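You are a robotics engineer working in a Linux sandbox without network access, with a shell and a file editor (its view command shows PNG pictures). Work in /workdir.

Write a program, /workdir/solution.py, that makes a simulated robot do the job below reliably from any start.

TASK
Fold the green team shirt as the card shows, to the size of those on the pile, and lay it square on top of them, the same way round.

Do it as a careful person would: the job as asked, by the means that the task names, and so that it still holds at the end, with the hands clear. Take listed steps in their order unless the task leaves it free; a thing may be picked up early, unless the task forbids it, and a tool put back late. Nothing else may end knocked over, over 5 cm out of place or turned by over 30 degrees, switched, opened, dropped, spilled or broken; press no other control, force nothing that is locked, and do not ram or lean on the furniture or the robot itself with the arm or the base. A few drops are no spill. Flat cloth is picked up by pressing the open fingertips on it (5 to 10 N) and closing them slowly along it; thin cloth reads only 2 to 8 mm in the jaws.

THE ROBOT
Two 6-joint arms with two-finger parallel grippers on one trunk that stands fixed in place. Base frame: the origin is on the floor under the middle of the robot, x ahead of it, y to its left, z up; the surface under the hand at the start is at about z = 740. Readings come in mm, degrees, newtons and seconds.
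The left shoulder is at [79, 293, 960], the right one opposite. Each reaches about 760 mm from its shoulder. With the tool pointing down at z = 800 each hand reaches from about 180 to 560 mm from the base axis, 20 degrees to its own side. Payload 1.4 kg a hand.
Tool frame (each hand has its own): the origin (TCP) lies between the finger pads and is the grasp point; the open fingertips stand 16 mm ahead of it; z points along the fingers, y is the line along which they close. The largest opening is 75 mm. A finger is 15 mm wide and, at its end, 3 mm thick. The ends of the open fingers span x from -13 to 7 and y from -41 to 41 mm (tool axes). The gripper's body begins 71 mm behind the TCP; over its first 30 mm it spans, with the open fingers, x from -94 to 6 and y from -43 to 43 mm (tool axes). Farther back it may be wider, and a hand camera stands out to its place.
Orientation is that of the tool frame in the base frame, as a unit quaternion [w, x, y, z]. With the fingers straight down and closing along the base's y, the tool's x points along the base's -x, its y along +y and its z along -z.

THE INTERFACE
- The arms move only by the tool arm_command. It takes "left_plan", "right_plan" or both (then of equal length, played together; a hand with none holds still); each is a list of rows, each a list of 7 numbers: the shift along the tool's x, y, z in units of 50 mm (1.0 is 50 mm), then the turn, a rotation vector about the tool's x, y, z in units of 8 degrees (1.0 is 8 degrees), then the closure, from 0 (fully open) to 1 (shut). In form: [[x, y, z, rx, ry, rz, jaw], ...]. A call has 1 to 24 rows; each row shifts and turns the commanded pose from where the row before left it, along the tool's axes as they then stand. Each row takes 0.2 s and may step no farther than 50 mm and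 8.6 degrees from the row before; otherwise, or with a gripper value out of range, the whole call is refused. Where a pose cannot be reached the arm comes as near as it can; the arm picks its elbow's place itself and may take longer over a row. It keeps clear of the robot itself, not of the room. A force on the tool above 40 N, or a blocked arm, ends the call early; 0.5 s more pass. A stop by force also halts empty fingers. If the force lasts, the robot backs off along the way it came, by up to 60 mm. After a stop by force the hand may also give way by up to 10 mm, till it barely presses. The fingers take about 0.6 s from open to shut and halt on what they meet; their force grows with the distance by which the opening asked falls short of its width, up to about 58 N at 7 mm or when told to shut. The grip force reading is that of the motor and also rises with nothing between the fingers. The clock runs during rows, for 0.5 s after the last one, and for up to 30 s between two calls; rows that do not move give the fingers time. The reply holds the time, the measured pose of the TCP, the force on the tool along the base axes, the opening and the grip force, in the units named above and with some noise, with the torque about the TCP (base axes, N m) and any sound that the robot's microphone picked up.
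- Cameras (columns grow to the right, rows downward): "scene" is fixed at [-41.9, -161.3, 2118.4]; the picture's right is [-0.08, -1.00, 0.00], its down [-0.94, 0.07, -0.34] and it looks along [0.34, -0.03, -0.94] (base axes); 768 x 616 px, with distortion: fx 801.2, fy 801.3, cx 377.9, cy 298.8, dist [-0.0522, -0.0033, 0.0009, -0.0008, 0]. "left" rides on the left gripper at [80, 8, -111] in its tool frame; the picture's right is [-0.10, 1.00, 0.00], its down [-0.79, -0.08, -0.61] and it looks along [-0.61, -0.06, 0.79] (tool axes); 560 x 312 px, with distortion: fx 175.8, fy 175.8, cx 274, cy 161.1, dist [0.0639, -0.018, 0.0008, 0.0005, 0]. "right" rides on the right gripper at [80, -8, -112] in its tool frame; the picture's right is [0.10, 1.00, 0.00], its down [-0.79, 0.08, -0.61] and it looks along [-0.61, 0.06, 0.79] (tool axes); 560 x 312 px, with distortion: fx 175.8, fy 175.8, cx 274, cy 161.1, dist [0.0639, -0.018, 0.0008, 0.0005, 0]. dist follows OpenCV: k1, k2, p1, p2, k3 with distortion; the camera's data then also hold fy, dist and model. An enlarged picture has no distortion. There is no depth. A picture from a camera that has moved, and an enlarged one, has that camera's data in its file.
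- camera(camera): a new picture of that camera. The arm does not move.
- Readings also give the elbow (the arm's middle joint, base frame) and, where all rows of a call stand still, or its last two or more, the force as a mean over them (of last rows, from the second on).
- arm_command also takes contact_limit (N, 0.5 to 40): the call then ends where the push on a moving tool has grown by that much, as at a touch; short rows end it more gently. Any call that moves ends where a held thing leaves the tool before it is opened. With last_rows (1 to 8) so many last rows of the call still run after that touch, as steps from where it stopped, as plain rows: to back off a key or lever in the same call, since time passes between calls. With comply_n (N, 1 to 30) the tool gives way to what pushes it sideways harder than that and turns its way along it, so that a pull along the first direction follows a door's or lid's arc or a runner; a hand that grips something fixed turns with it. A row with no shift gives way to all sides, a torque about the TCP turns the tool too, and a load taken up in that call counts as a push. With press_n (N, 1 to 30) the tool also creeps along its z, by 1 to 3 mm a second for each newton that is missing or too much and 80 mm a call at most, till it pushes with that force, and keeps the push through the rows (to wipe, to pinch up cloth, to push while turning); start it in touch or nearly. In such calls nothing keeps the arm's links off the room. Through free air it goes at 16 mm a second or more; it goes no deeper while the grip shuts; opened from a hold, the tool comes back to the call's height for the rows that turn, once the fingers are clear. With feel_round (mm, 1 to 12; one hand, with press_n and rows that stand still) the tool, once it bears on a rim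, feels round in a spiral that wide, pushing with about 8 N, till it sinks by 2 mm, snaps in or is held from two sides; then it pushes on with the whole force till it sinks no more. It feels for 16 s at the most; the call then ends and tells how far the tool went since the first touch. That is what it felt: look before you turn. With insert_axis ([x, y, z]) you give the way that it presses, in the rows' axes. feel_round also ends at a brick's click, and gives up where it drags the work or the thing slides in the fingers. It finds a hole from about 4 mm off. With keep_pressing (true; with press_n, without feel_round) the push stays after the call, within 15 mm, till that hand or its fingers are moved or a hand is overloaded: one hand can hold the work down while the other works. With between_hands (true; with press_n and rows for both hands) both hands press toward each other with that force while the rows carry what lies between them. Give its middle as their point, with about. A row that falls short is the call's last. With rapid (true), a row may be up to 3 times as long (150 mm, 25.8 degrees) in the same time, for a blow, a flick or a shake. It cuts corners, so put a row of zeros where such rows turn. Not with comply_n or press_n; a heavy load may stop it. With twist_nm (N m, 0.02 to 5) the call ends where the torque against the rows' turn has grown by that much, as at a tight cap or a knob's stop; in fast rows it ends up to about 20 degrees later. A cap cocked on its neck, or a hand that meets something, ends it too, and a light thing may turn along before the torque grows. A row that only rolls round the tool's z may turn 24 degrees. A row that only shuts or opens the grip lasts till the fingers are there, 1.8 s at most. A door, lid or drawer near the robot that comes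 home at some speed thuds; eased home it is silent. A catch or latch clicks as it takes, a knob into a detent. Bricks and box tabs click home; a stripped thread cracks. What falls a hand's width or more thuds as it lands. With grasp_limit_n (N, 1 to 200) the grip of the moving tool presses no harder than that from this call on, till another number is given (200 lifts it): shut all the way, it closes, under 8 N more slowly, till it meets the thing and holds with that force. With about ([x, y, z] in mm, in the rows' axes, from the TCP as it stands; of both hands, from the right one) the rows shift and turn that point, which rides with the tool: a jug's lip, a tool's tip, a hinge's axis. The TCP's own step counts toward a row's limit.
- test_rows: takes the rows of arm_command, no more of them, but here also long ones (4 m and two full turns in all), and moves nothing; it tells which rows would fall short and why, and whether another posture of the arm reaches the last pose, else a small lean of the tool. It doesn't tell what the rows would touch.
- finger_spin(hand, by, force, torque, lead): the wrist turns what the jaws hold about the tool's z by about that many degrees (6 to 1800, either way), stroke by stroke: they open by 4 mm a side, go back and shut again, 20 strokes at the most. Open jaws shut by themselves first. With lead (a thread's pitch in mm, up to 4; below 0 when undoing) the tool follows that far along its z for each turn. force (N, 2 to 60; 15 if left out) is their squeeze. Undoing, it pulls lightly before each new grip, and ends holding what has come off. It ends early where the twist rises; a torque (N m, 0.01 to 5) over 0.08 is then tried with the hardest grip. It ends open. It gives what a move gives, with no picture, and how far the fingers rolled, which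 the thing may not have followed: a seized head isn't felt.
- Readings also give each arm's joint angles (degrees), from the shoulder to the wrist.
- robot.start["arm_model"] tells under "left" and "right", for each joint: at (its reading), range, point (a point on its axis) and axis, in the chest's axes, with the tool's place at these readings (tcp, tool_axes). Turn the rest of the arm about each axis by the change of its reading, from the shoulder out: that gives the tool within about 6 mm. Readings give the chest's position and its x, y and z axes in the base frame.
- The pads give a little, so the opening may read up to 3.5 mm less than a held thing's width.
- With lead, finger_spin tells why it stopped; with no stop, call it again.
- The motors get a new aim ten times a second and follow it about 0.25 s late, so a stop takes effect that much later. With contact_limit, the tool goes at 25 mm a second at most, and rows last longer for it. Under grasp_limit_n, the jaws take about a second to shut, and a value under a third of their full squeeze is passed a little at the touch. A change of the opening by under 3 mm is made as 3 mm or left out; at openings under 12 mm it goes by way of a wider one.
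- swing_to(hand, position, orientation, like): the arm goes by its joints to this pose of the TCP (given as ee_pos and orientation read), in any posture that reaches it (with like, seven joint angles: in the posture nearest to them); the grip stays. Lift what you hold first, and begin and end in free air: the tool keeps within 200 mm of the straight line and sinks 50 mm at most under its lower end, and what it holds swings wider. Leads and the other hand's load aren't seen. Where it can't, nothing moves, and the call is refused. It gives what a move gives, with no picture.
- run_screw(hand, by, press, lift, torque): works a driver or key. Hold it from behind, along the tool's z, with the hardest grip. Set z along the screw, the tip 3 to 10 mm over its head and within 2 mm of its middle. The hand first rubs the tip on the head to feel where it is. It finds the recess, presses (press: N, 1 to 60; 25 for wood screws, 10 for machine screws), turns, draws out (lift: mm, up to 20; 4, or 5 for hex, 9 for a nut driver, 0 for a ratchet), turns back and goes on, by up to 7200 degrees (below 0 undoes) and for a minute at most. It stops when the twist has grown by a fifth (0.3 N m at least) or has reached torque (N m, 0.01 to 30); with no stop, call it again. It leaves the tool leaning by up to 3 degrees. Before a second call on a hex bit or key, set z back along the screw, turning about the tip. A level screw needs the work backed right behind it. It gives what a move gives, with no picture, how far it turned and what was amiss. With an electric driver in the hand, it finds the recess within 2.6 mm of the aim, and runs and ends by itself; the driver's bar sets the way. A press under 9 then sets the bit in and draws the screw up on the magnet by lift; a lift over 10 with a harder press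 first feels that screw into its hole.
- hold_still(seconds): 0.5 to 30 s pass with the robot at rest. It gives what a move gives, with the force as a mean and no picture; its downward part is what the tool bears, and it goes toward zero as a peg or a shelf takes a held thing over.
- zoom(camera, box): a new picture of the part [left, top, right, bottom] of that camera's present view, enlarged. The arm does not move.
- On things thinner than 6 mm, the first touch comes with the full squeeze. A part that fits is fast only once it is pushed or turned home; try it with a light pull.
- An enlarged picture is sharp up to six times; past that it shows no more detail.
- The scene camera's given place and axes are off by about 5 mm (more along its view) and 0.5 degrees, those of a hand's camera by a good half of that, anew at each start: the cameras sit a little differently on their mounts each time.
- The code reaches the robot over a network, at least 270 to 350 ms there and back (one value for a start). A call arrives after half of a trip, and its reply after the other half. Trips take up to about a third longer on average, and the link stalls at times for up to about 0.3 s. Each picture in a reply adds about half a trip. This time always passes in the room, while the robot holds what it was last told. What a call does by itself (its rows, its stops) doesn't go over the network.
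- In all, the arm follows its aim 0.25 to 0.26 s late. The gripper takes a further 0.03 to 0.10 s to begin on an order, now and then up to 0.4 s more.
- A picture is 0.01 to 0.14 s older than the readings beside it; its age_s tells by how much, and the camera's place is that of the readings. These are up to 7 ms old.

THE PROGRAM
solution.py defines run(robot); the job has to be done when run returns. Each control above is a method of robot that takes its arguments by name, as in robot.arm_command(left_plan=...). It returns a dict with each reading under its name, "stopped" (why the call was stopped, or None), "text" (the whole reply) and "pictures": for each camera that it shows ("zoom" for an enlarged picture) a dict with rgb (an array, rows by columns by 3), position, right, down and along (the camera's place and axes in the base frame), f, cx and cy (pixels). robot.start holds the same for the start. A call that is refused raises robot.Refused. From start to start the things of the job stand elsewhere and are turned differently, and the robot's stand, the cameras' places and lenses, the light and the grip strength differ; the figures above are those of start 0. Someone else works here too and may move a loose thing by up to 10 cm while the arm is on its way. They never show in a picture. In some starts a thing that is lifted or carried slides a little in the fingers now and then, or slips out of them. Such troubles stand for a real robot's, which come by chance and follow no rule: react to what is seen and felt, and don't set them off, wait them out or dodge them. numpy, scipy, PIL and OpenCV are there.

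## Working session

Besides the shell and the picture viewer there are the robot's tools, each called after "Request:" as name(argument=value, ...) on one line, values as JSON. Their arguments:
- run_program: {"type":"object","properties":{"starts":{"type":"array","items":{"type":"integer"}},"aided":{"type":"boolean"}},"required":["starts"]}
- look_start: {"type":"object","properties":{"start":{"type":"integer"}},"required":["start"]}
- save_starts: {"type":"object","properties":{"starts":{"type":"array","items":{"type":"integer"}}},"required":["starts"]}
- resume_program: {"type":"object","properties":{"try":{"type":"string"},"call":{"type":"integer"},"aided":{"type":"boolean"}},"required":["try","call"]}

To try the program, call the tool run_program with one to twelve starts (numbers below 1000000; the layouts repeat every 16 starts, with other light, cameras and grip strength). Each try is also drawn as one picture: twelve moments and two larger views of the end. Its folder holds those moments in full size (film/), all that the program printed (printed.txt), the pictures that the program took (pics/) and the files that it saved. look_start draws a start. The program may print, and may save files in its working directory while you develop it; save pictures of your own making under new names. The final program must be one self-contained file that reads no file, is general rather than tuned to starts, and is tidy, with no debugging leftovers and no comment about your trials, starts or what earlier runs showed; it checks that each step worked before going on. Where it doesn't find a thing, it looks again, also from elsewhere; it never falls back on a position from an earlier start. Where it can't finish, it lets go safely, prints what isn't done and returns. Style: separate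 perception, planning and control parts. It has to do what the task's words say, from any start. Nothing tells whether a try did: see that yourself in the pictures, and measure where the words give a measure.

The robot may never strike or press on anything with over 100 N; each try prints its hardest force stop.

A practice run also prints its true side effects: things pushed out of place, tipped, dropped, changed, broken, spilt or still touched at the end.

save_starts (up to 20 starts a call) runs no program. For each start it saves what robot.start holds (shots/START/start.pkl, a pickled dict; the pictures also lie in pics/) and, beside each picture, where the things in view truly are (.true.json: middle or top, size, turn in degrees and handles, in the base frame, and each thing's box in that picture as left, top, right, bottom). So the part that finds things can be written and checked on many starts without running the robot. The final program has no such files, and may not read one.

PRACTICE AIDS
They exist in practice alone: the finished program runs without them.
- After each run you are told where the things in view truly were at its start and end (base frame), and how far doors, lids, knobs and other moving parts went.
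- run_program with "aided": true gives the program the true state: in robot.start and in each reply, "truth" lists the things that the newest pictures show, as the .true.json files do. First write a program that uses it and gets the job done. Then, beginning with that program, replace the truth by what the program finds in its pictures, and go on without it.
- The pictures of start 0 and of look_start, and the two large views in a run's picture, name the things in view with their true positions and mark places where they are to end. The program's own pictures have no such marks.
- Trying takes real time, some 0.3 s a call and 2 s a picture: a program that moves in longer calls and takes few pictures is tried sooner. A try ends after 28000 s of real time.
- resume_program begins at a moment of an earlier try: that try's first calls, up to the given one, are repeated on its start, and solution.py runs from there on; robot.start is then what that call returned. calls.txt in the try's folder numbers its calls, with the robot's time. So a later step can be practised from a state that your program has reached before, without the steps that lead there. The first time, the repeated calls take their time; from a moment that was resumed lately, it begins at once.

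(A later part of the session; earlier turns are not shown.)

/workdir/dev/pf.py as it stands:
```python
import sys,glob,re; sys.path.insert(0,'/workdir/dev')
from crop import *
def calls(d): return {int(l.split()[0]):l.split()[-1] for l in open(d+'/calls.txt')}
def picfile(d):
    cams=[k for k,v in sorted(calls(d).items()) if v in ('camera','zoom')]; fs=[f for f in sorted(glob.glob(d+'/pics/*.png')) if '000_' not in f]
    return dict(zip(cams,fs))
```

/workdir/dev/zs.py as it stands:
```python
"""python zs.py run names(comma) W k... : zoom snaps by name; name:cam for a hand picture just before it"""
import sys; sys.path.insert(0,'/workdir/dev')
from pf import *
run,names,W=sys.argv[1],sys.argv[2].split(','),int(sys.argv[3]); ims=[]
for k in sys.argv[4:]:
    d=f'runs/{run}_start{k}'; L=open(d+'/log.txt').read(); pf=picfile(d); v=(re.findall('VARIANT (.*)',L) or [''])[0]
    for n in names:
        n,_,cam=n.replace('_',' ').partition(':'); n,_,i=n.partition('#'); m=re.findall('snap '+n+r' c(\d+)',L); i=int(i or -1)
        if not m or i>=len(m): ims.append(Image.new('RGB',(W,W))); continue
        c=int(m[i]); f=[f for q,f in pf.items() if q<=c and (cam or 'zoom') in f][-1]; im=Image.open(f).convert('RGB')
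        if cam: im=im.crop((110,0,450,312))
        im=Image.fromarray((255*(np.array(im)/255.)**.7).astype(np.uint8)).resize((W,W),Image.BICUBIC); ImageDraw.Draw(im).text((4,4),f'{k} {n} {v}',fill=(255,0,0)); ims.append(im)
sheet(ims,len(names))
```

View /tmp/a.png

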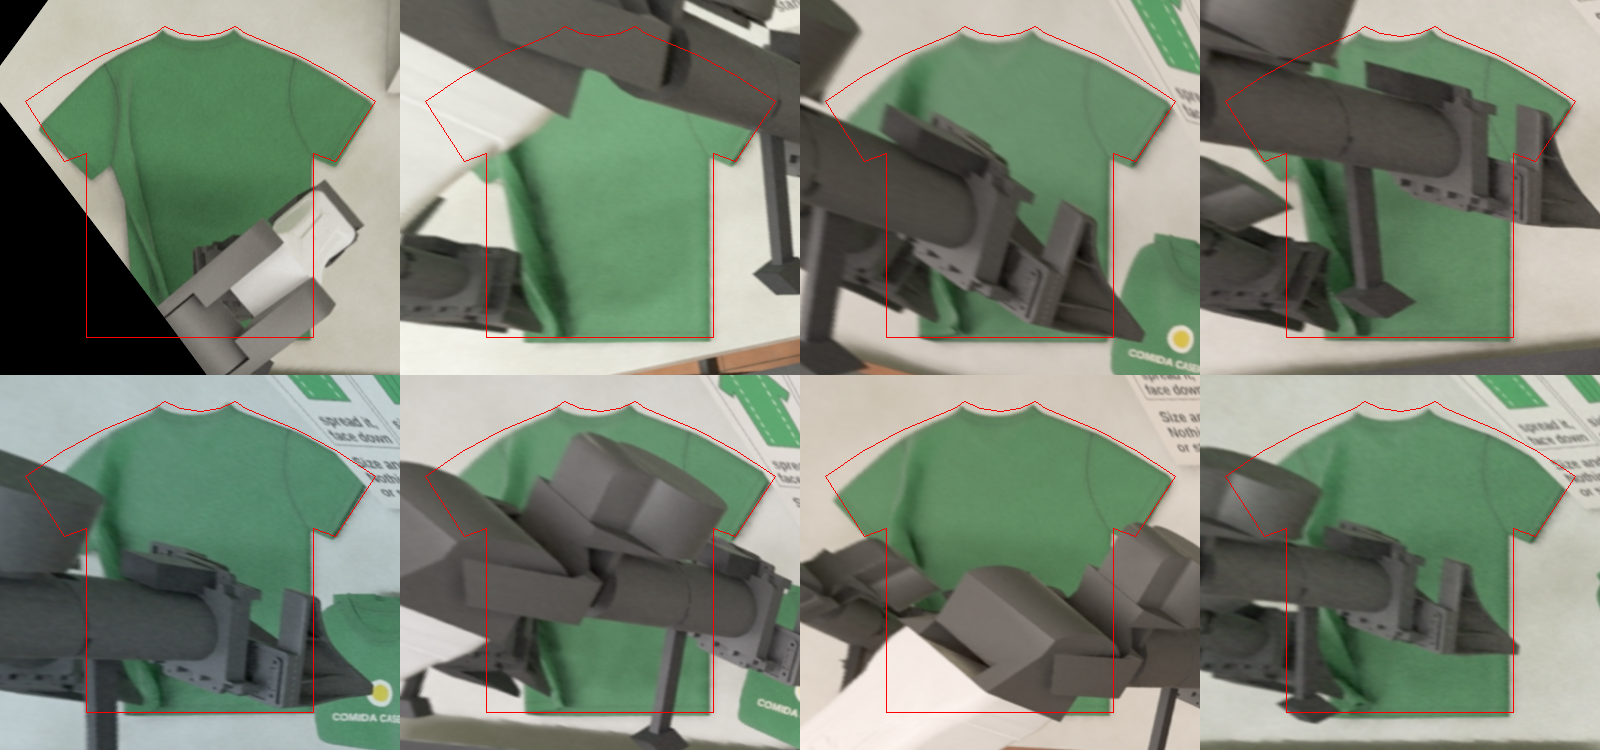

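```bash
cd /workdir; for k in 219 210 216 214; do echo "== $k $(grep VARIANT runs/016_start$k/log.txt)"; awk '/^place/{f=1} f' runs/016_start$k/log.txt | grep -A1 '^find_packet' | tail -2 | cut -c1-150;  awk '/^place/{f=1} f' runs/016_start$k/log.txt | awk '/test every/{g=1} /snap seen/{g=0} g' | grep -E 'snap|op=[0-9]\.' | sed 's/t=.*rt=[0-9]* //; s/ n=.*at=/ /' | cut -c1-175; done
```

```text
== 219 VARIANT (12, 0, 12, 1.4, 15, 25, 8, 26, 26, 3)
find_packet c70-74 cpu 0.1 -> x 374, y 115, turned -178.9 size [225.5 228. ] doubt [0.9 0.6 0.4] support [ 1 75  5 67  5 63  7 53]
    true own [[109,-91,2],[92,104,37],[5,-44,11],[-13,17,25],[102,16,2]] top 45 corners [[112,-112,14],[100,126,28],[-104,115,10],[-120,-106,16],[102,
  c93 left [472. 204. 761.] [-89.  22.   3.] err=[31.2 -6.3 22.7] F=[2.1, 1.4, 8.0] op=1.7
  c93 right [469.  32. 762.] [91. 23. -1.] err=[26.5 20.  36.4] F=[3.7, 2.1, 8.0] op=7.3
  snap pinched c94 own [[100,-96,2],[89,102,36],[-2,-45,11],[-19,18,25],[96,14,2]] top 45 corners [[100,-117,18],[96,125,28],[-111,114,8],[-122,-106,6],[96,14,2]] top 45
  c95 left [ 371.  204. 1058.] [-89.  23.  11.] err=[ 0.1 -0.1 -2.4] F=[5.9, -2.2, 4.9] op=1.7
  c95 right [ 373.   26. 1057.] [ 91.  22. -11.] err=[-1.6  0.7 -2.8] F=[-3.9, -5.9, -5.0] op=6.2
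  snap hanging c97 own [[-58,108,94],[-35,-57,81],[11,26,175],[-3,20,121],[14,-45,77]] top 322 corners [[-54,-86,86],[11,-113,140],[26,113,106],[-46,119,127],[14,-45,77]] top 
  c98 left [ 495. -100. 1027.] [-76.  22.  44.] err=[-0.6 -3.3  1.8] F=[6.5, -10.5, 3.1] op=2.0
  c98 right [ 541. -270. 1029.] [104.  22. -24.] err=[-2.8 -1.1  0.3] F=[2.7, -0.2, 0.2] op=5.9
  snap carried c99 own [[89,104,1],[122,-71,0],[148,13,81],[137,39,20],[154,-54,-8]] top 231 corners [[82,98,6],[101,-91,4],[186,-119,12],[173,116,5],[154,-54,-8]] top 231
  c100 left [ 265. -153.  842.] [-76.  22.  15.] err=[ 2.5  0.6 -2. ] F=[4.9, -9.9, -0.7] op=1.7
  c100 right [ 318. -324.  845.] [104.  22.   8.] err=[5.9 2.1 0.7] F=[2.6, 0.1, 1.7] op=5.9
  snap laid c101 own [[81,107,-18],[125,-75,7],[42,16,6],[107,39,5],[132,-62,2]] top 46 corners [[-86,102,5],[-88,-116,25],[122,-133,0],[113,126,3],[132,-62,2]] top 46
== 210 VARIANT (16, 0, 16, 1.4, 30, 10, 8, 34, 34, 8)
find_packet c70-74 cpu 0.1 -> x 371, y 106, turned 173.7 size [230.5 218.5] doubt [0.7 0.5 0.4] support [ 1 66  6 48  3 36  3 53]
    true own [[108,-89,11],[84,103,31],[2,-47,11],[-14,12,19],[103,10,2]] top 47 corners [[97,111,30],[-104,108,12],[-122,-111,17],[107,-109,12],[103,
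  c93 left [473. 174. 761.] [-96.  20.   3.] err=[ 31.5 -10.9  24.2] F=[3.8, -0.2, 8.5] op=8.2
  c93 right [457.  18. 760.] [84. 20. -2.] err=[33.8 18.5 31.3] F=[2.2, -0.4, 8.7] op=6.9
  snap pinched c94 own [[98,-92,11],[75,107,30],[-5,-48,11],[-20,13,20],[96,10,2]] top 46 corners [[89,115,29],[-106,108,8],[-116,-109,5],[97,-111,16],[96,10,2]] top 46
  c95 left [ 383.  191. 1058.] [-96.  20.  12.] err=[ 0.4 -3.4 -2.3] F=[2.7, -0.9, 0.7] op=7.1
  c95 right [ 364.   22. 1054.] [ 84.  19. -11.] err=[ 0.5  4.1 -5.9] F=[4.1, 4.1, 1.3] op=6.5
  snap hanging c97 own [[-18,111,95],[-48,-93,119],[16,31,168],[-6,-8,166],[28,-18,80]] top 331 corners [[-66,-102,123],[10,-110,89],[37,107,95],[-35,117,97],[28,-18,80]] top 
  c98 left [ 505. -113. 1021.] [-84.  20.  47.] err=[-1.7 -7.2 -3.8] F=[10.0, -13.4, 4.4] op=6.9
  c98 right [ 531. -279. 1029.] [ 97.  20. -20.] err=[-2.9  2.4 -0. ] F=[6.9, 0.2, 4.0] op=6.3
  snap carried c99 own [[139,89,-9],[106,-95,21],[158,11,76],[134,-11,67],[144,-32,-6]] top 245 corners [[78,-120,42],[148,-119,137],[184,94,76],[133,105,98],[144,-32,-6]] top
  c100 left [ 273. -140.  842.] [-83.  20.  30.] err=[ 0.4 -6.3  0.1] F=[1.7, -9.2, -0.6] op=6.9
  c100 right [ 295. -308.  841.] [ 96.  20. -30.] err=[ 1.5  2.1 -0.9] F=[4.3, 1.8, 0.3] op=6.5
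  snap laid c101 own [[122,118,-12],[77,-105,9],[49,17,14],[52,-12,4],[131,-35,-3]] top 55 corners [[-87,102,23],[-92,-111,36],[112,-129,-8],[122,118,-12],[131,-35,-3]] top 55
== 216 VARIANT (12, 0, 16, 2, 0, 10, 6, 34, 34, 3)
find_packet c70-74 cpu 0.1 -> x 378, y 135, turned 162.2 size [234.7 218.1] doubt [0.6 0.6 0.4] support [ 7 92  7 74  7 61  2 63]
    true own [[117,-76,16],[97,97,33],[-1,-33,13],[15,32,9],[103,6,2]] top 43 corners [[113,111,30],[-115,112,8],[-117,-104,5],[119,-96,15],[103,6,2]]
  c92 left [495. 183. 765.] [-108.   19.    3.] err=[26.5 -7.3 23.5] F=[2.2, -0.3, 7.7] op=4.3
  c92 right [446.  32. 766.] [72. 20. -2.] err=[26.  10.8 30.9] F=[2.8, 0.3, 7.5] op=4.7
  snap pinched c93 own [[104,-85,17],[87,97,32],[-10,-34,13],[5,32,9],[92,5,2]] top 42 corners [[103,113,29],[-108,107,9],[-104,-103,2],[104,-104,16],[92,5,2]] top 42
  c94 left [ 406.  213. 1058.] [-108.   19.   15.] err=[ 0.9 -0.4 -1.2] F=[3.5, -1.7, 2.0] op=3.9
  c94 right [ 351.   55. 1055.] [ 73.  19. -23.] err=[-1.5  0.6 -3.8] F=[-0.8, -1.5, -2.0] op=4.3
  snap hanging c96 own [[-16,115,84],[-25,-81,76],[2,37,177],[-9,-23,158],[8,-8,74]] top 318 corners [[-56,-91,86],[14,-97,265],[22,97,252],[-48,115,98],[8,-8,74]] top 318
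  c97 left [ 540. -122. 1023.] [-105.   19.   47.] err=[-1.7 -1.5 -1.7] F=[3.3, -3.6, 3.7] op=3.5
  c97 right [ 505. -285. 1029.] [ 75.  19. -16.] err=[-1.8 -0.5 -0.3] F=[3.4, 0.9, 2.1] op=4.3
  snap carried c98 own [[134,111,-14],[120,-97,-4],[150,25,85],[132,-24,61],[154,-20,-12]] top 231 corners [[87,-102,5],[150,-112,212],[174,92,134],[119,117,5],[154,-20,-12]] 
  c99 left [328. -67. 848.] [-105.   20.    1.] err=[ 5.8 -4.3  3.6] F=[4.3, -5.3, 0.3] op=3.5
  c99 right [ 286. -223.  847.] [75. 19. -1.] err=[6.5 1.  2.5] F=[4.6, -0.7, 0.3] op=4.3
  snap laid c100 own [[116,134,-7],[106,-110,-10],[33,32,12],[53,-21,4],[124,-19,-1]] top 46 corners [[-90,-99,27],[111,-114,5],[121,130,0],[-85,98,9],[124,-19,-1]] top 46
== 214 VARIANT (16, 0, 12, 1.4, 15, 10, 6, 26, 26, 8)
find_packet c70-74 cpu 0.1 -> x 375, y 112, turned -173.8 size [231.  210.7] doubt [0.8 0.6 0.4] support [ 7 82  9 67  1 44  4 47]
    true own [[106,-89,20],[99,97,22],[1,-11,14],[7,39,24],[106,6,2]] top 38 corners [[111,-103,19],[113,103,17],[-122,104,18],[-118,-94,16],[106,6,2]
```

```bash
cd /workdir; python dev/zs.py 016 hem_free,pinched,hanging,carried,laid 320 219 210 216
```

```text
(no output)
```

View /tmp/a.png

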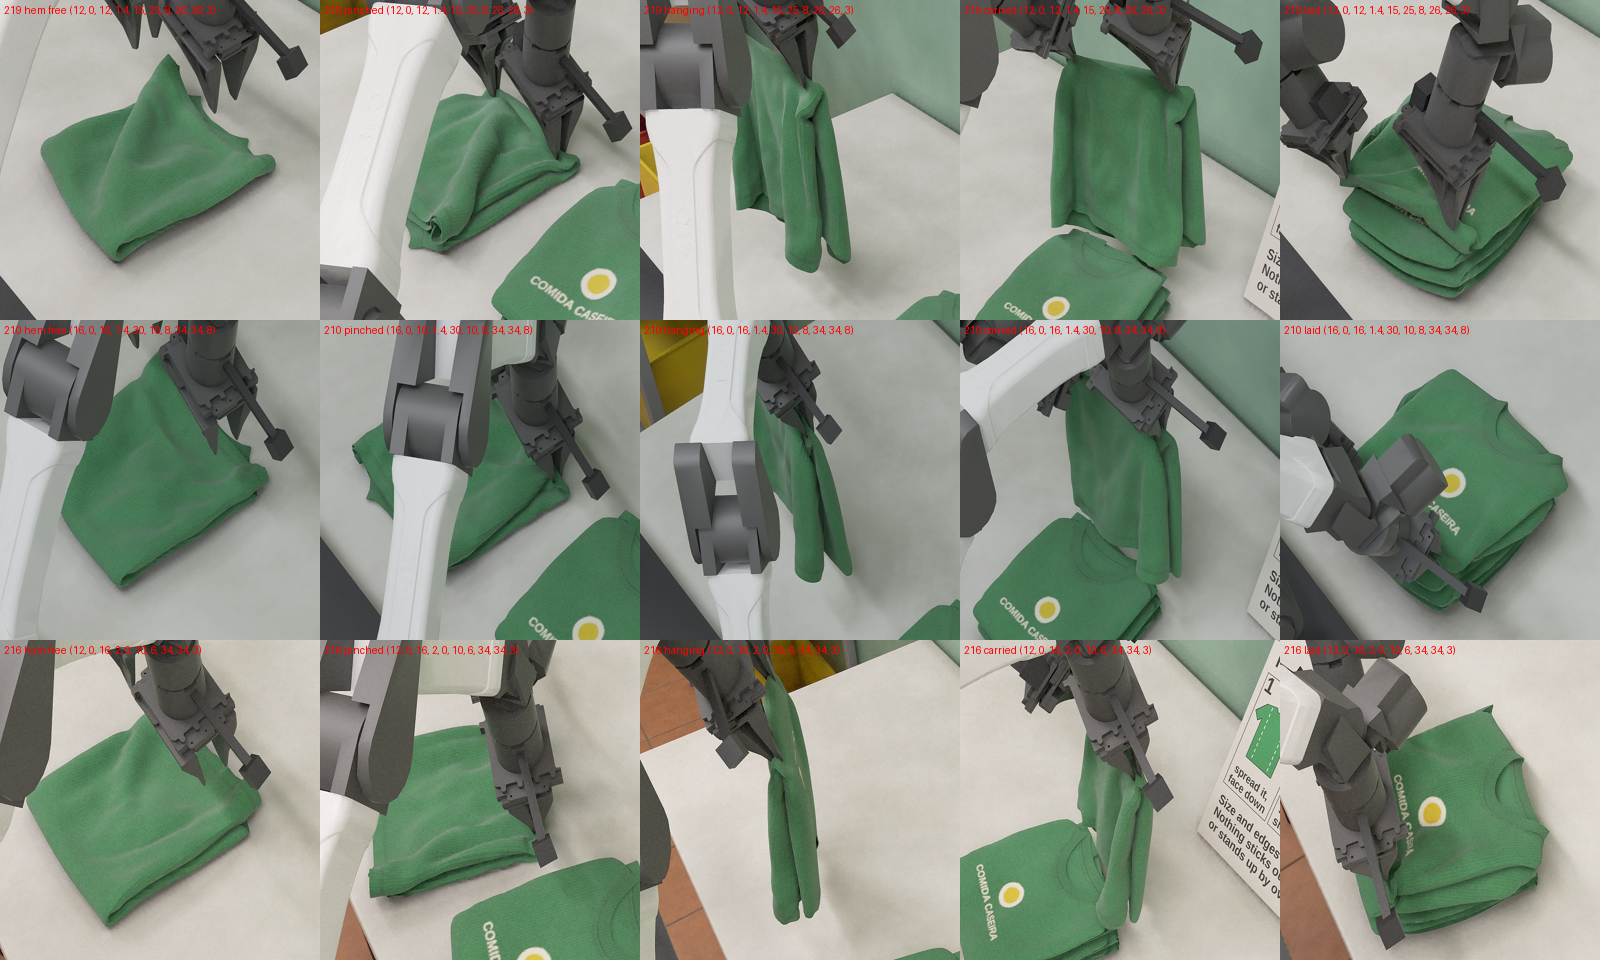

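```bash
cd /workdir; for d in runs/016_*; do L=$d/log.txt; echo "== ${d: -3} $(grep -A1 '^find_strip' $L | tr '\n' ' ' | sed 's/find_strip.*-> //; s/doubt.*true own//; s/top [0-9]* corners/|/' | cut -c1-200)"; echo "    op $(grep -B2 -m1 '^take_edge' $L | grep -o 'op=.*' | tr '\n' ' ') $(awk '/^take_edge/{f=1} f' $L | grep -m1 'fit 3' | sed 's/.*from //; s/size.*doubt//') $(grep 'snap hem free' $L | sed 's/.*own//; s/top [0-9]* corners/|/')" | cut -c1-290; done
```

```text
== 208 x 239, y 57, turned 0.2 size [220.2 206.3]  [[10,-94,7],[11,103,10],[378,-32,20],[385,32,26],[480,7,2]] | [[3,109,5],[6,-107,7],[466,-107,4],[476,103,4],[480,7,2]] top 28 
    op op=7.0 op=3.4  x 66, y 56, turned 0.2 -> x 60, y 47, turned 1.7  [0.4 3.6 0.5] support [27  8  5 11 15 15 14  5  7 28  0]  [[463,-68,28],[471,103,31],[386,-36,18],[394,31,17],[490,5,2]] | [[272,107,13],[262,-106,14],[475,-110,5],[485,120,27],[490,5,2]] top 46
== 209 x 269, y 124, turned -0.4 size [223.4 192.7]  [[1,-91,7],[4,103,8],[370,-27,18],[387,26,17],[472,0,2]] | [[-4,110,4],[-1,-108,15],[463,-95,4],[471,96,4],[472,0,2]] top 36 
    op op=5.6 op=6.2  x 66, y 125, turned -0.4 -> x 57, y 101, turned 2.2  [0.4 3.3 0.4] support [32  8  7 13 16 16 14  7  8 30  0]  [[498,-74,18],[473,112,32],[380,-24,18],[394,30,11],[481,5,2]] | [[272,107,8],[264,-95,17],[496,-95,17],[482,123,26],[481,5,2]] top 48
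== 210 x 235, y -25, turned -4.5 size [231.9 206.2]  [[10,-95,7],[18,102,6],[383,-44,20],[375,14,29],[485,9,2]] | [[10,-115,15],[466,-113,9],[481,104,5],[9,112,10],[485,9,2]] top 40 
    op op=4.2 op=5.0  x 67, y -12, turned -4.5 -> x 52, y -23, turned -3.3  [0.5 3.6 0.5] support [28  8  5 16 13 15 11  9  7 25  0]  [[498,-94,14],[479,104,32],[391,-48,18],[381,14,19],[496,6,2]] | [[268,-112,16],[497,-113,14],[493,108,33],[291,109,12],[496,6,2]] top 49
== 211 x 250, y 49, turned 2.9 size [201.1 196.9]  [[-1,-94,11],[-1,88,6],[374,-21,19],[376,50,21],[470,7,2]] | [[-7,102,15],[-5,-102,11],[459,-99,3],[465,103,4],[470,7,2]] top 28 
    op op=5.8 op=4.6  x 66, y 40, turned 2.9 -> x 70, y 40, turned 2.7  [0.5 3.7 0.5] support [33  7  7 10 17 17 10  5  7 34  0]  [[494,-77,21],[444,93,43],[383,-25,17],[385,47,16],[479,6,2]] | [[254,103,15],[256,-96,20],[492,-95,16],[472,102,6],[479,6,2]] top 55
== 212 x 223, y 2, turned 11.4 size [220.1 202.9]  [[11,-98,8],[14,105,10],[384,-26,20],[390,32,23],[483,8,2]] | [[6,110,5],[8,-107,17],[468,-107,4],[477,104,5],[483,8,2]] top 27 
    op op=2.4 op=3.4  x 70, y -29, turned 11.4 -> x 69, y -45, turned 12.7  [0.9 3.3 0.4] support [19  9  8 14 16 15 13  9  7 11  1]  [[466,-81,46],[445,87,49],[392,-30,19],[396,28,18],[491,5,2]] | [[263,103,17],[268,-111,16],[477,-110,4],[483,100,7],[491,5,2]] top 58
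== 213 x 240, y 125, turned 3.3 size [210.4 193.5]  [[4,-76,7],[8,94,8],[370,-11,21],[392,27,11],[476,-4,2]] | [[-1,101,5],[2,-110,11],[468,-99,3],[473,92,5],[476,-4,2]] top 44 
    op op=3.2 op=3.2  x 66, y 115, turned 3.3 -> x 59, y 100, turned 5.4  [0.6 3.9 0.5] support [16  4  3  7 14 12  9  3  6 26  0]  [[475,-81,22],[484,90,28],[377,-7,19],[398,31,9],[484,1,2]] | [[263,105,15],[258,-100,16],[490,-95,18],[495,99,20],[484,1,2]] top 38
== 214 x 238, y 62, turned -7.2 size [207.8 205.7]  [[13,-94,8],[10,86,7],[379,-18,14],[383,27,44],[482,0,2]] | [[6,-103,8],[469,-111,10],[475,96,3],[6,103,14],[482,0,2]] top 44 
    op op=3.3 op=3.7  x 68, y 84, turned -7.2 -> x 56, y 58, turned -4.3  [0.5 3.3 0.4] support [33  7  8 14 16 16 14  6  8 35  0]  [[490,-94,24],[488,92,27],[387,-18,12],[395,31,25],[492,-1,2]] | [[265,-102,17],[497,-107,23],[501,98,32],[266,102,19],[492,-1,2]] top 42
== 215 x 259, y 204, turned -11.6 size [209.6 197.2]  [[15,-78,7],[18,92,10],[404,-6,17],[398,21,30],[488,-4,2]] | [[11,-107,2],[477,-108,6],[483,92,5],[11,99,4],[488,-4,2]] top 38 
    op op=6.2 op=4.1  x 70, y 243, turned -11.6 -> x 54, y 238, turned -10.2  [0.9 4.  0.5] support [29  8  5 11 15 14 15  4  6 29  0]  [[494,-84,20],[491,95,25],[408,-7,15],[406,19,18],[492,-6,2]] | [[269,-106,19],[507,-93,13],[499,103,22],[274,98,4],[492,-6,2]] top 39
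== 216 x 281, y 53, turned 3.2 size [218.5 206.6]  [[9,-99,8],[12,101,10],[379,-36,20],[393,28,13],[481,4,2]] | [[5,106,5],[7,-109,6],[462,-116,10],[475,99,4],[481,4,2]] top 26 
    op op=3.9 op=3.5  x 66, y 41, turned 3.2 -> x 60, y 45, turned 3.3  [0.4 3.2 0.4] support [32 10  7 13 16 16 16 10  8 19  0]  [[503,-82,22],[482,93,37],[388,-42,17],[401,23,10],[490,1,2]] | [[270,102,9],[270,-115,6],[507,-100,18],[500,106,33],[490,1,2]] top 48
== 218 x 261, y -7, turned 14.8 size [222.1 206.2]  [[16,-98,7],[19,100,7],[380,-56,14],[392,24,30],[489,1,2]] | [[12,108,14],[12,-111,7],[474,-115,4],[483,96,6],[489,1,2]] top 32 
    op op=3.0 op=3.6  x 73, y -56, turned 14.8 -> x 71, y -63, turned 17.1  [1.  3.1 0.4] support [24 12  7 14 16 18 16 10 12 17  1]  [[495,-94,19],[478,92,33],[388,-60,12],[399,24,18],[496,-3,2]] | [[267,103,12],[270,-113,14],[502,-108,20],[494,113,35],[496,-3,2]] top 43
== 219 x 241, y -71, turned -0.1 size [211.6 209.3]  [[10,-99,7],[15,96,7],[386,-49,15],[372,13,29],[484,10,2]] | [[6,107,13],[9,-108,12],[465,-110,10],[478,105,4],[484,10,2]] top 43 
    op op=3.1 op=3.1  x 66, y -71, turned -0.1 -> x 47, y -49, turned -2.7  [0.5 3.7 0.5] support [33 10  7 10 15 19 12  7  9 30  0]  [[499,-100,2],[488,95,39],[394,-54,12],[378,11,26],[495,8,2]] | [[269,-111,17],[499,-121,7],[501,118,32],[289,111,11],[495,8,2]] top 49
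== 223 x 234, y 20, turned -1.2 size [220.4 210.5]  [[18,-101,7],[18,95,6],[385,-42,20],[379,9,31],[490,7,2]] | [[12,108,7],[16,-111,13],[474,-108,2],[486,102,5],[490,7,2]] top 40 
    op op=3.1 op=3.4  x 66, y 24, turned -1.2 -> x 45, y -3, turned 0.6  [0.5 3.7 0.5] support [31 13  9 16 19 13  2  4  5 14  0]  [[518,-95,5],[515,90,33],[395,-43,17],[388,11,21],[502,7,2]] | [[287,112,13],[280,-102,13],[518,-115,17],[522,104,23],[502,7,2]] top 39
```

```bash
cd /workdir && wc -l src/*.py dev/*.py && cat src/a_geometry.py
```

```text
   203 src/a_geometry.py
   356 src/b_perception.py
   332 src/c_planning.py
   112 src/d_control.py
   282 src/e_job.py
    48 dev/cal.py
    34 dev/cal2.py
    12 dev/crop.py
    45 dev/e1.py
    74 dev/e2.py
    42 dev/e3.py
    84 dev/e4.py
    43 dev/e5.py
   115 dev/e6.py
     5 dev/ed.py
    22 dev/fin.py
    48 dev/fitcol.py
    32 dev/fitcol2.py
    78 dev/hooks.py
    14 dev/lay_feas.py
   134 dev/lib0.py
   131 dev/lib1.py
    15 dev/mock.py
    14 dev/mont.py
     6 dev/pf.py
     9 dev/probe_parse.py
    29 dev/replay.py
     5 dev/sheet.py
    38 dev/sim.py
    19 dev/snap.py
    24 dev/t_cal.py
    15 dev/t_feas.py
    15 dev/t_feas2.py
    13 dev/t_logo.py
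    15 dev/t_logo0.py
    12 dev/t_logo1.py
    15 dev/t_pk.py
    14 dev/trace.py
     3 dev/tune.py
    14 dev/tv.py
    20 dev/util.py
    16 dev/x1.py
     5 dev/x2.py
    13 dev/zs.py
    10 dev/zz.py
  2585 total
"""Fold the green team shirt as the card shows and lay it on the pile.

The hands first look at the spread shirt from several sides; its outline tells
where it lies and how far each arm's readings are off. Then the sides go in,
the hem goes up to the collar, the packet is turned round on the table, taken
along its fold by the long edges of the fingers, and laid face up on the pile.

Units are mm, degrees and newtons. A garment's own axes are u (towards the
collar) and v (to the left of that).
"""
from collections import namedtuple

import cv2
import numpy as np
from scipy.spatial.transform import Rotation

# ---------------------------------------------------------------- geometry

TABLE = 740.0
UP = np.array([0.0, 0.0, 1.0])
SIDE = {"left": 1, "right": -1}
OTHER = {"left": "right", "right": "left"}


class GiveUp(Exception):
    """The job cannot go on; the message says why."""


def dot(a, b):
    return (a * b).sum(-1)


def norm(a):
    return np.linalg.norm(a, axis=-1)


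def wrap(angle):
    return (angle + 180) % 360 - 180


def heading(yaw):
    a = np.radians(yaw)
    return np.stack([np.cos(a), np.sin(a), 0 * a], -1)


def bearing(vector):
    return np.degrees(np.arctan2(vector[..., 1], vector[..., 0]))


def stacked(*columns):
    return np.stack(np.broadcast_arrays(*columns), -1).astype(float)


def turned(degrees):
    return Rotation.from_rotvec(np.radians(degrees)).as_matrix()


def turn_between(a, b):
    return np.degrees(Rotation.from_matrix(a.T @ b).as_rotvec())


class Frame:
    """Level axes: u along the given yaw, v to its left, z up from the origin."""

    def __init__(self, origin, yaw, height=TABLE):
        self.origin = np.array([origin[0], origin[1], height], float)
        self.yaw = float(wrap(yaw))
        self.u, self.v = heading(self.yaw), heading(self.yaw + 90)

    def at(self, u, v, z=0.0):
        return self.origin + stacked(u, v, z) @ np.array([self.u, self.v, UP])

    def uv(self, points):
        offset = np.asarray(points, float)[..., :2] - self.origin[:2]
        return offset @ np.array([self.u[:2], self.v[:2]]).T

    def moved(self, u=0.0, v=0.0, turn=0.0):
        return Frame(self.at(u, v), self.yaw + turn, self.origin[2])

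    def __str__(self):
        return "x %.0f, y %.0f, turned %.1f" % (*self.origin[:2], self.yaw)


# -------------------------------------------------------------- kinematics

BASE = {hand: np.array([60.0, 300.0 * s, 960.0]) for hand, s in SIDE.items()}
SHOULDER, UPPER_ARM, FOREARM, WRIST = 20.0, 264.0, 252.2, 74.0
ELBOW_BEND = 0.2402
TOOL = np.array([44.0, 0.0, 166.6])       # the TCP from the wrist, tool axes
STIFFNESS = np.array([80.0, 80.0, 80.0, 10.0, 10.0, 10.0]) * 1000   # N mm/rad
PLATFORM = np.array([[-300.0, -470.0, 788.0], [167.0, 470.0, 862.0]])
HULL = np.array([                         # spheres round the hand: x, y, z, r
    [82, 0, -113, 34], [-85, 35, -85, 17], [-85, -35, -85, 17],
    [0, 35, -80, 17], [0, -35, -80, 17], [-44, 35, -85, 17],
    [-44, -35, -85, 17], [0, 25, 5, 8], [0, -25, 5, 8], [-44, 0, -160, 42],
], float)


def orient(angles):
    """Tool axes for (yaw, lean, roll); at zero the fingers point down.

    The fingers close across the yaw. Lean swings them forward along it, and
    roll swings them to its left.
    """
    angles = np.asarray(angles, float)
    euler = (angles[..., [0, 2, 1]] * [1, 1, -1]).reshape(-1, 3)
    axes = Rotation.from_euler("ZXY", euler, degrees=True).as_matrix()
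    return (axes * [-1, 1, -1]).reshape(angles.shape[:-1] + (3, 3))


def inverse(hand, position, axes):
    """Joint angles for a tool pose, and the room left before full stretch."""
    x, z = axes[..., 0], axes[..., 2]
    wrist = position - axes @ TOOL - BASE[hand]
    swing = bearing(wrist)
    out, across = heading(swing), heading(swing + 90)
    pitch = np.arctan2(dot(z, out), z[..., 2]) % (2 * np.pi)
    link = np.sin(pitch)[..., None] * out + np.cos(pitch)[..., None] * UP
    reach = wrist - WRIST * link - SHOULDER * out
    a, b = UPPER_ARM, FOREARM
    d = np.clip(norm(reach), 30, a + b - 0.1)
    shoulder = (np.arctan2(dot(reach, out), reach[..., 2])
                - np.arccos((a * a + d * d - b * b) / (2 * a * d)))
    elbow = np.pi + ELBOW_BEND - np.arccos((a * a + b * b - d * d) / (2 * a * b))
    unrolled = np.cross(across, link)
    sway = np.arcsin(np.clip(dot(z, across), -1, 1))
    spin = np.arctan2(dot(x, np.cross(z, unrolled)), dot(x, unrolled))
    rest = np.degrees([shoulder, elbow, pitch - shoulder - elbow, sway, spin])
    return np.stack([swing, *rest], -1), a + b - norm(reach)


def forward(hand, joints):
    """The tool's position and axes at these joint angles."""
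    out, across = heading(joints[..., 0]), heading(joints[..., 0] + 90)
    q = np.moveaxis(np.radians(joints), -1, 0)[..., None]

    def along(pitch):
        return np.sin(pitch) * out + np.cos(pitch) * UP

    link = along(q[1] + q[2] + q[3])
    wrist = (BASE[hand] + SHOULDER * out + UPPER_ARM * along(q[1])
             + FOREARM * along(q[1] + q[2] - ELBOW_BEND) + WRIST * link)
    z = np.cos(q[4]) * link + np.sin(q[4]) * across
    unrolled = along(q[1] + q[2] + q[3] + np.pi / 2)
    x = np.cos(q[5]) * unrolled + np.sin(q[5]) * np.cross(z, unrolled)
    axes = np.stack([x, np.cross(z, x), z], -1)
    return wrist + axes @ TOOL, axes


def box_distance(points, box):
    d = np.maximum(box[0] - points, points - box[1])
    return norm(np.maximum(d, 0)) + np.minimum(d.max(-1), 0)


class Arm:
    """One arm, with the errors of its readings and of its camera's place.

    error holds six joint offsets, a shift of the base and one of the camera.
    """

    spread = np.array([1, 1.5, 1.5, 3, 3, 3, 8, 8, 6, 2.5, 2.5, 2.5], float)

    def __init__(self, hand):
        self.hand = hand
        self.error = np.zeros(12)

    def pose(self, joints, error=None):
        """Where the tool truly is when the motors read these angles."""
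        error = self.error if error is None else error
        position, axes = forward(self.hand, joints + error[:6])
        return position + error[6:9], axes

    def joints(self, position, axes):
        """The motor angles that truly bring the tool to this pose."""
        joints, _ = inverse(self.hand, position - self.error[6:9], axes)
        return joints - self.error[:6]

    def margin(self, position, axes):
        """How far a pose keeps from the joints' ends and the robot's body."""
        q, slack = inverse(self.hand, position - self.error[6:9], axes)
        q = q - self.error[:6]
        position, axes = forward(self.hand, q)
        spheres = position[..., None, :] + np.swapaxes(axes @ HULL[:, :3].T, -1, -2)
        radius = HULL[:, 3]
        out, pitch = heading(q[..., 0]), np.radians(q[..., 1:2])
        upper = (np.sin(pitch) * out + np.cos(pitch) * UP)[..., None, :]
        offset = spheres - (BASE[self.hand] + SHOULDER * out)[..., None, :]
        offset -= np.clip(dot(offset, upper), 0, UPPER_ARM)[..., None] * upper
        foot = spheres - BASE[self.hand]
        foot[..., 2] = np.maximum(foot[..., 2], 0)
        return np.min([
            slack / 1.5, (q[..., 2] - 14) / 2, 175 - q[..., 2], 88 - abs(q[..., 3]),
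            88 - abs(q[..., 4]), 118 - abs(q[..., 5]),
            (box_distance(spheres, PLATFORM) - radius).min(-1),
            (norm(offset) - 48 - radius).min(-1),
            (norm(foot) - 50 - radius).min(-1)], 0)

    def pressing(self, joints, point, force):
        """The aim at which the soft joints press a tool point down that hard."""
        position, axes = forward(self.hand, joints + np.eye(7, 6) * 0.1)
        height = (position + axes @ point)[:, 2]
        lever = (height[:6] - height[6]) / np.radians(0.1)
        return joints - np.degrees(force * lever / STIFFNESS)
```

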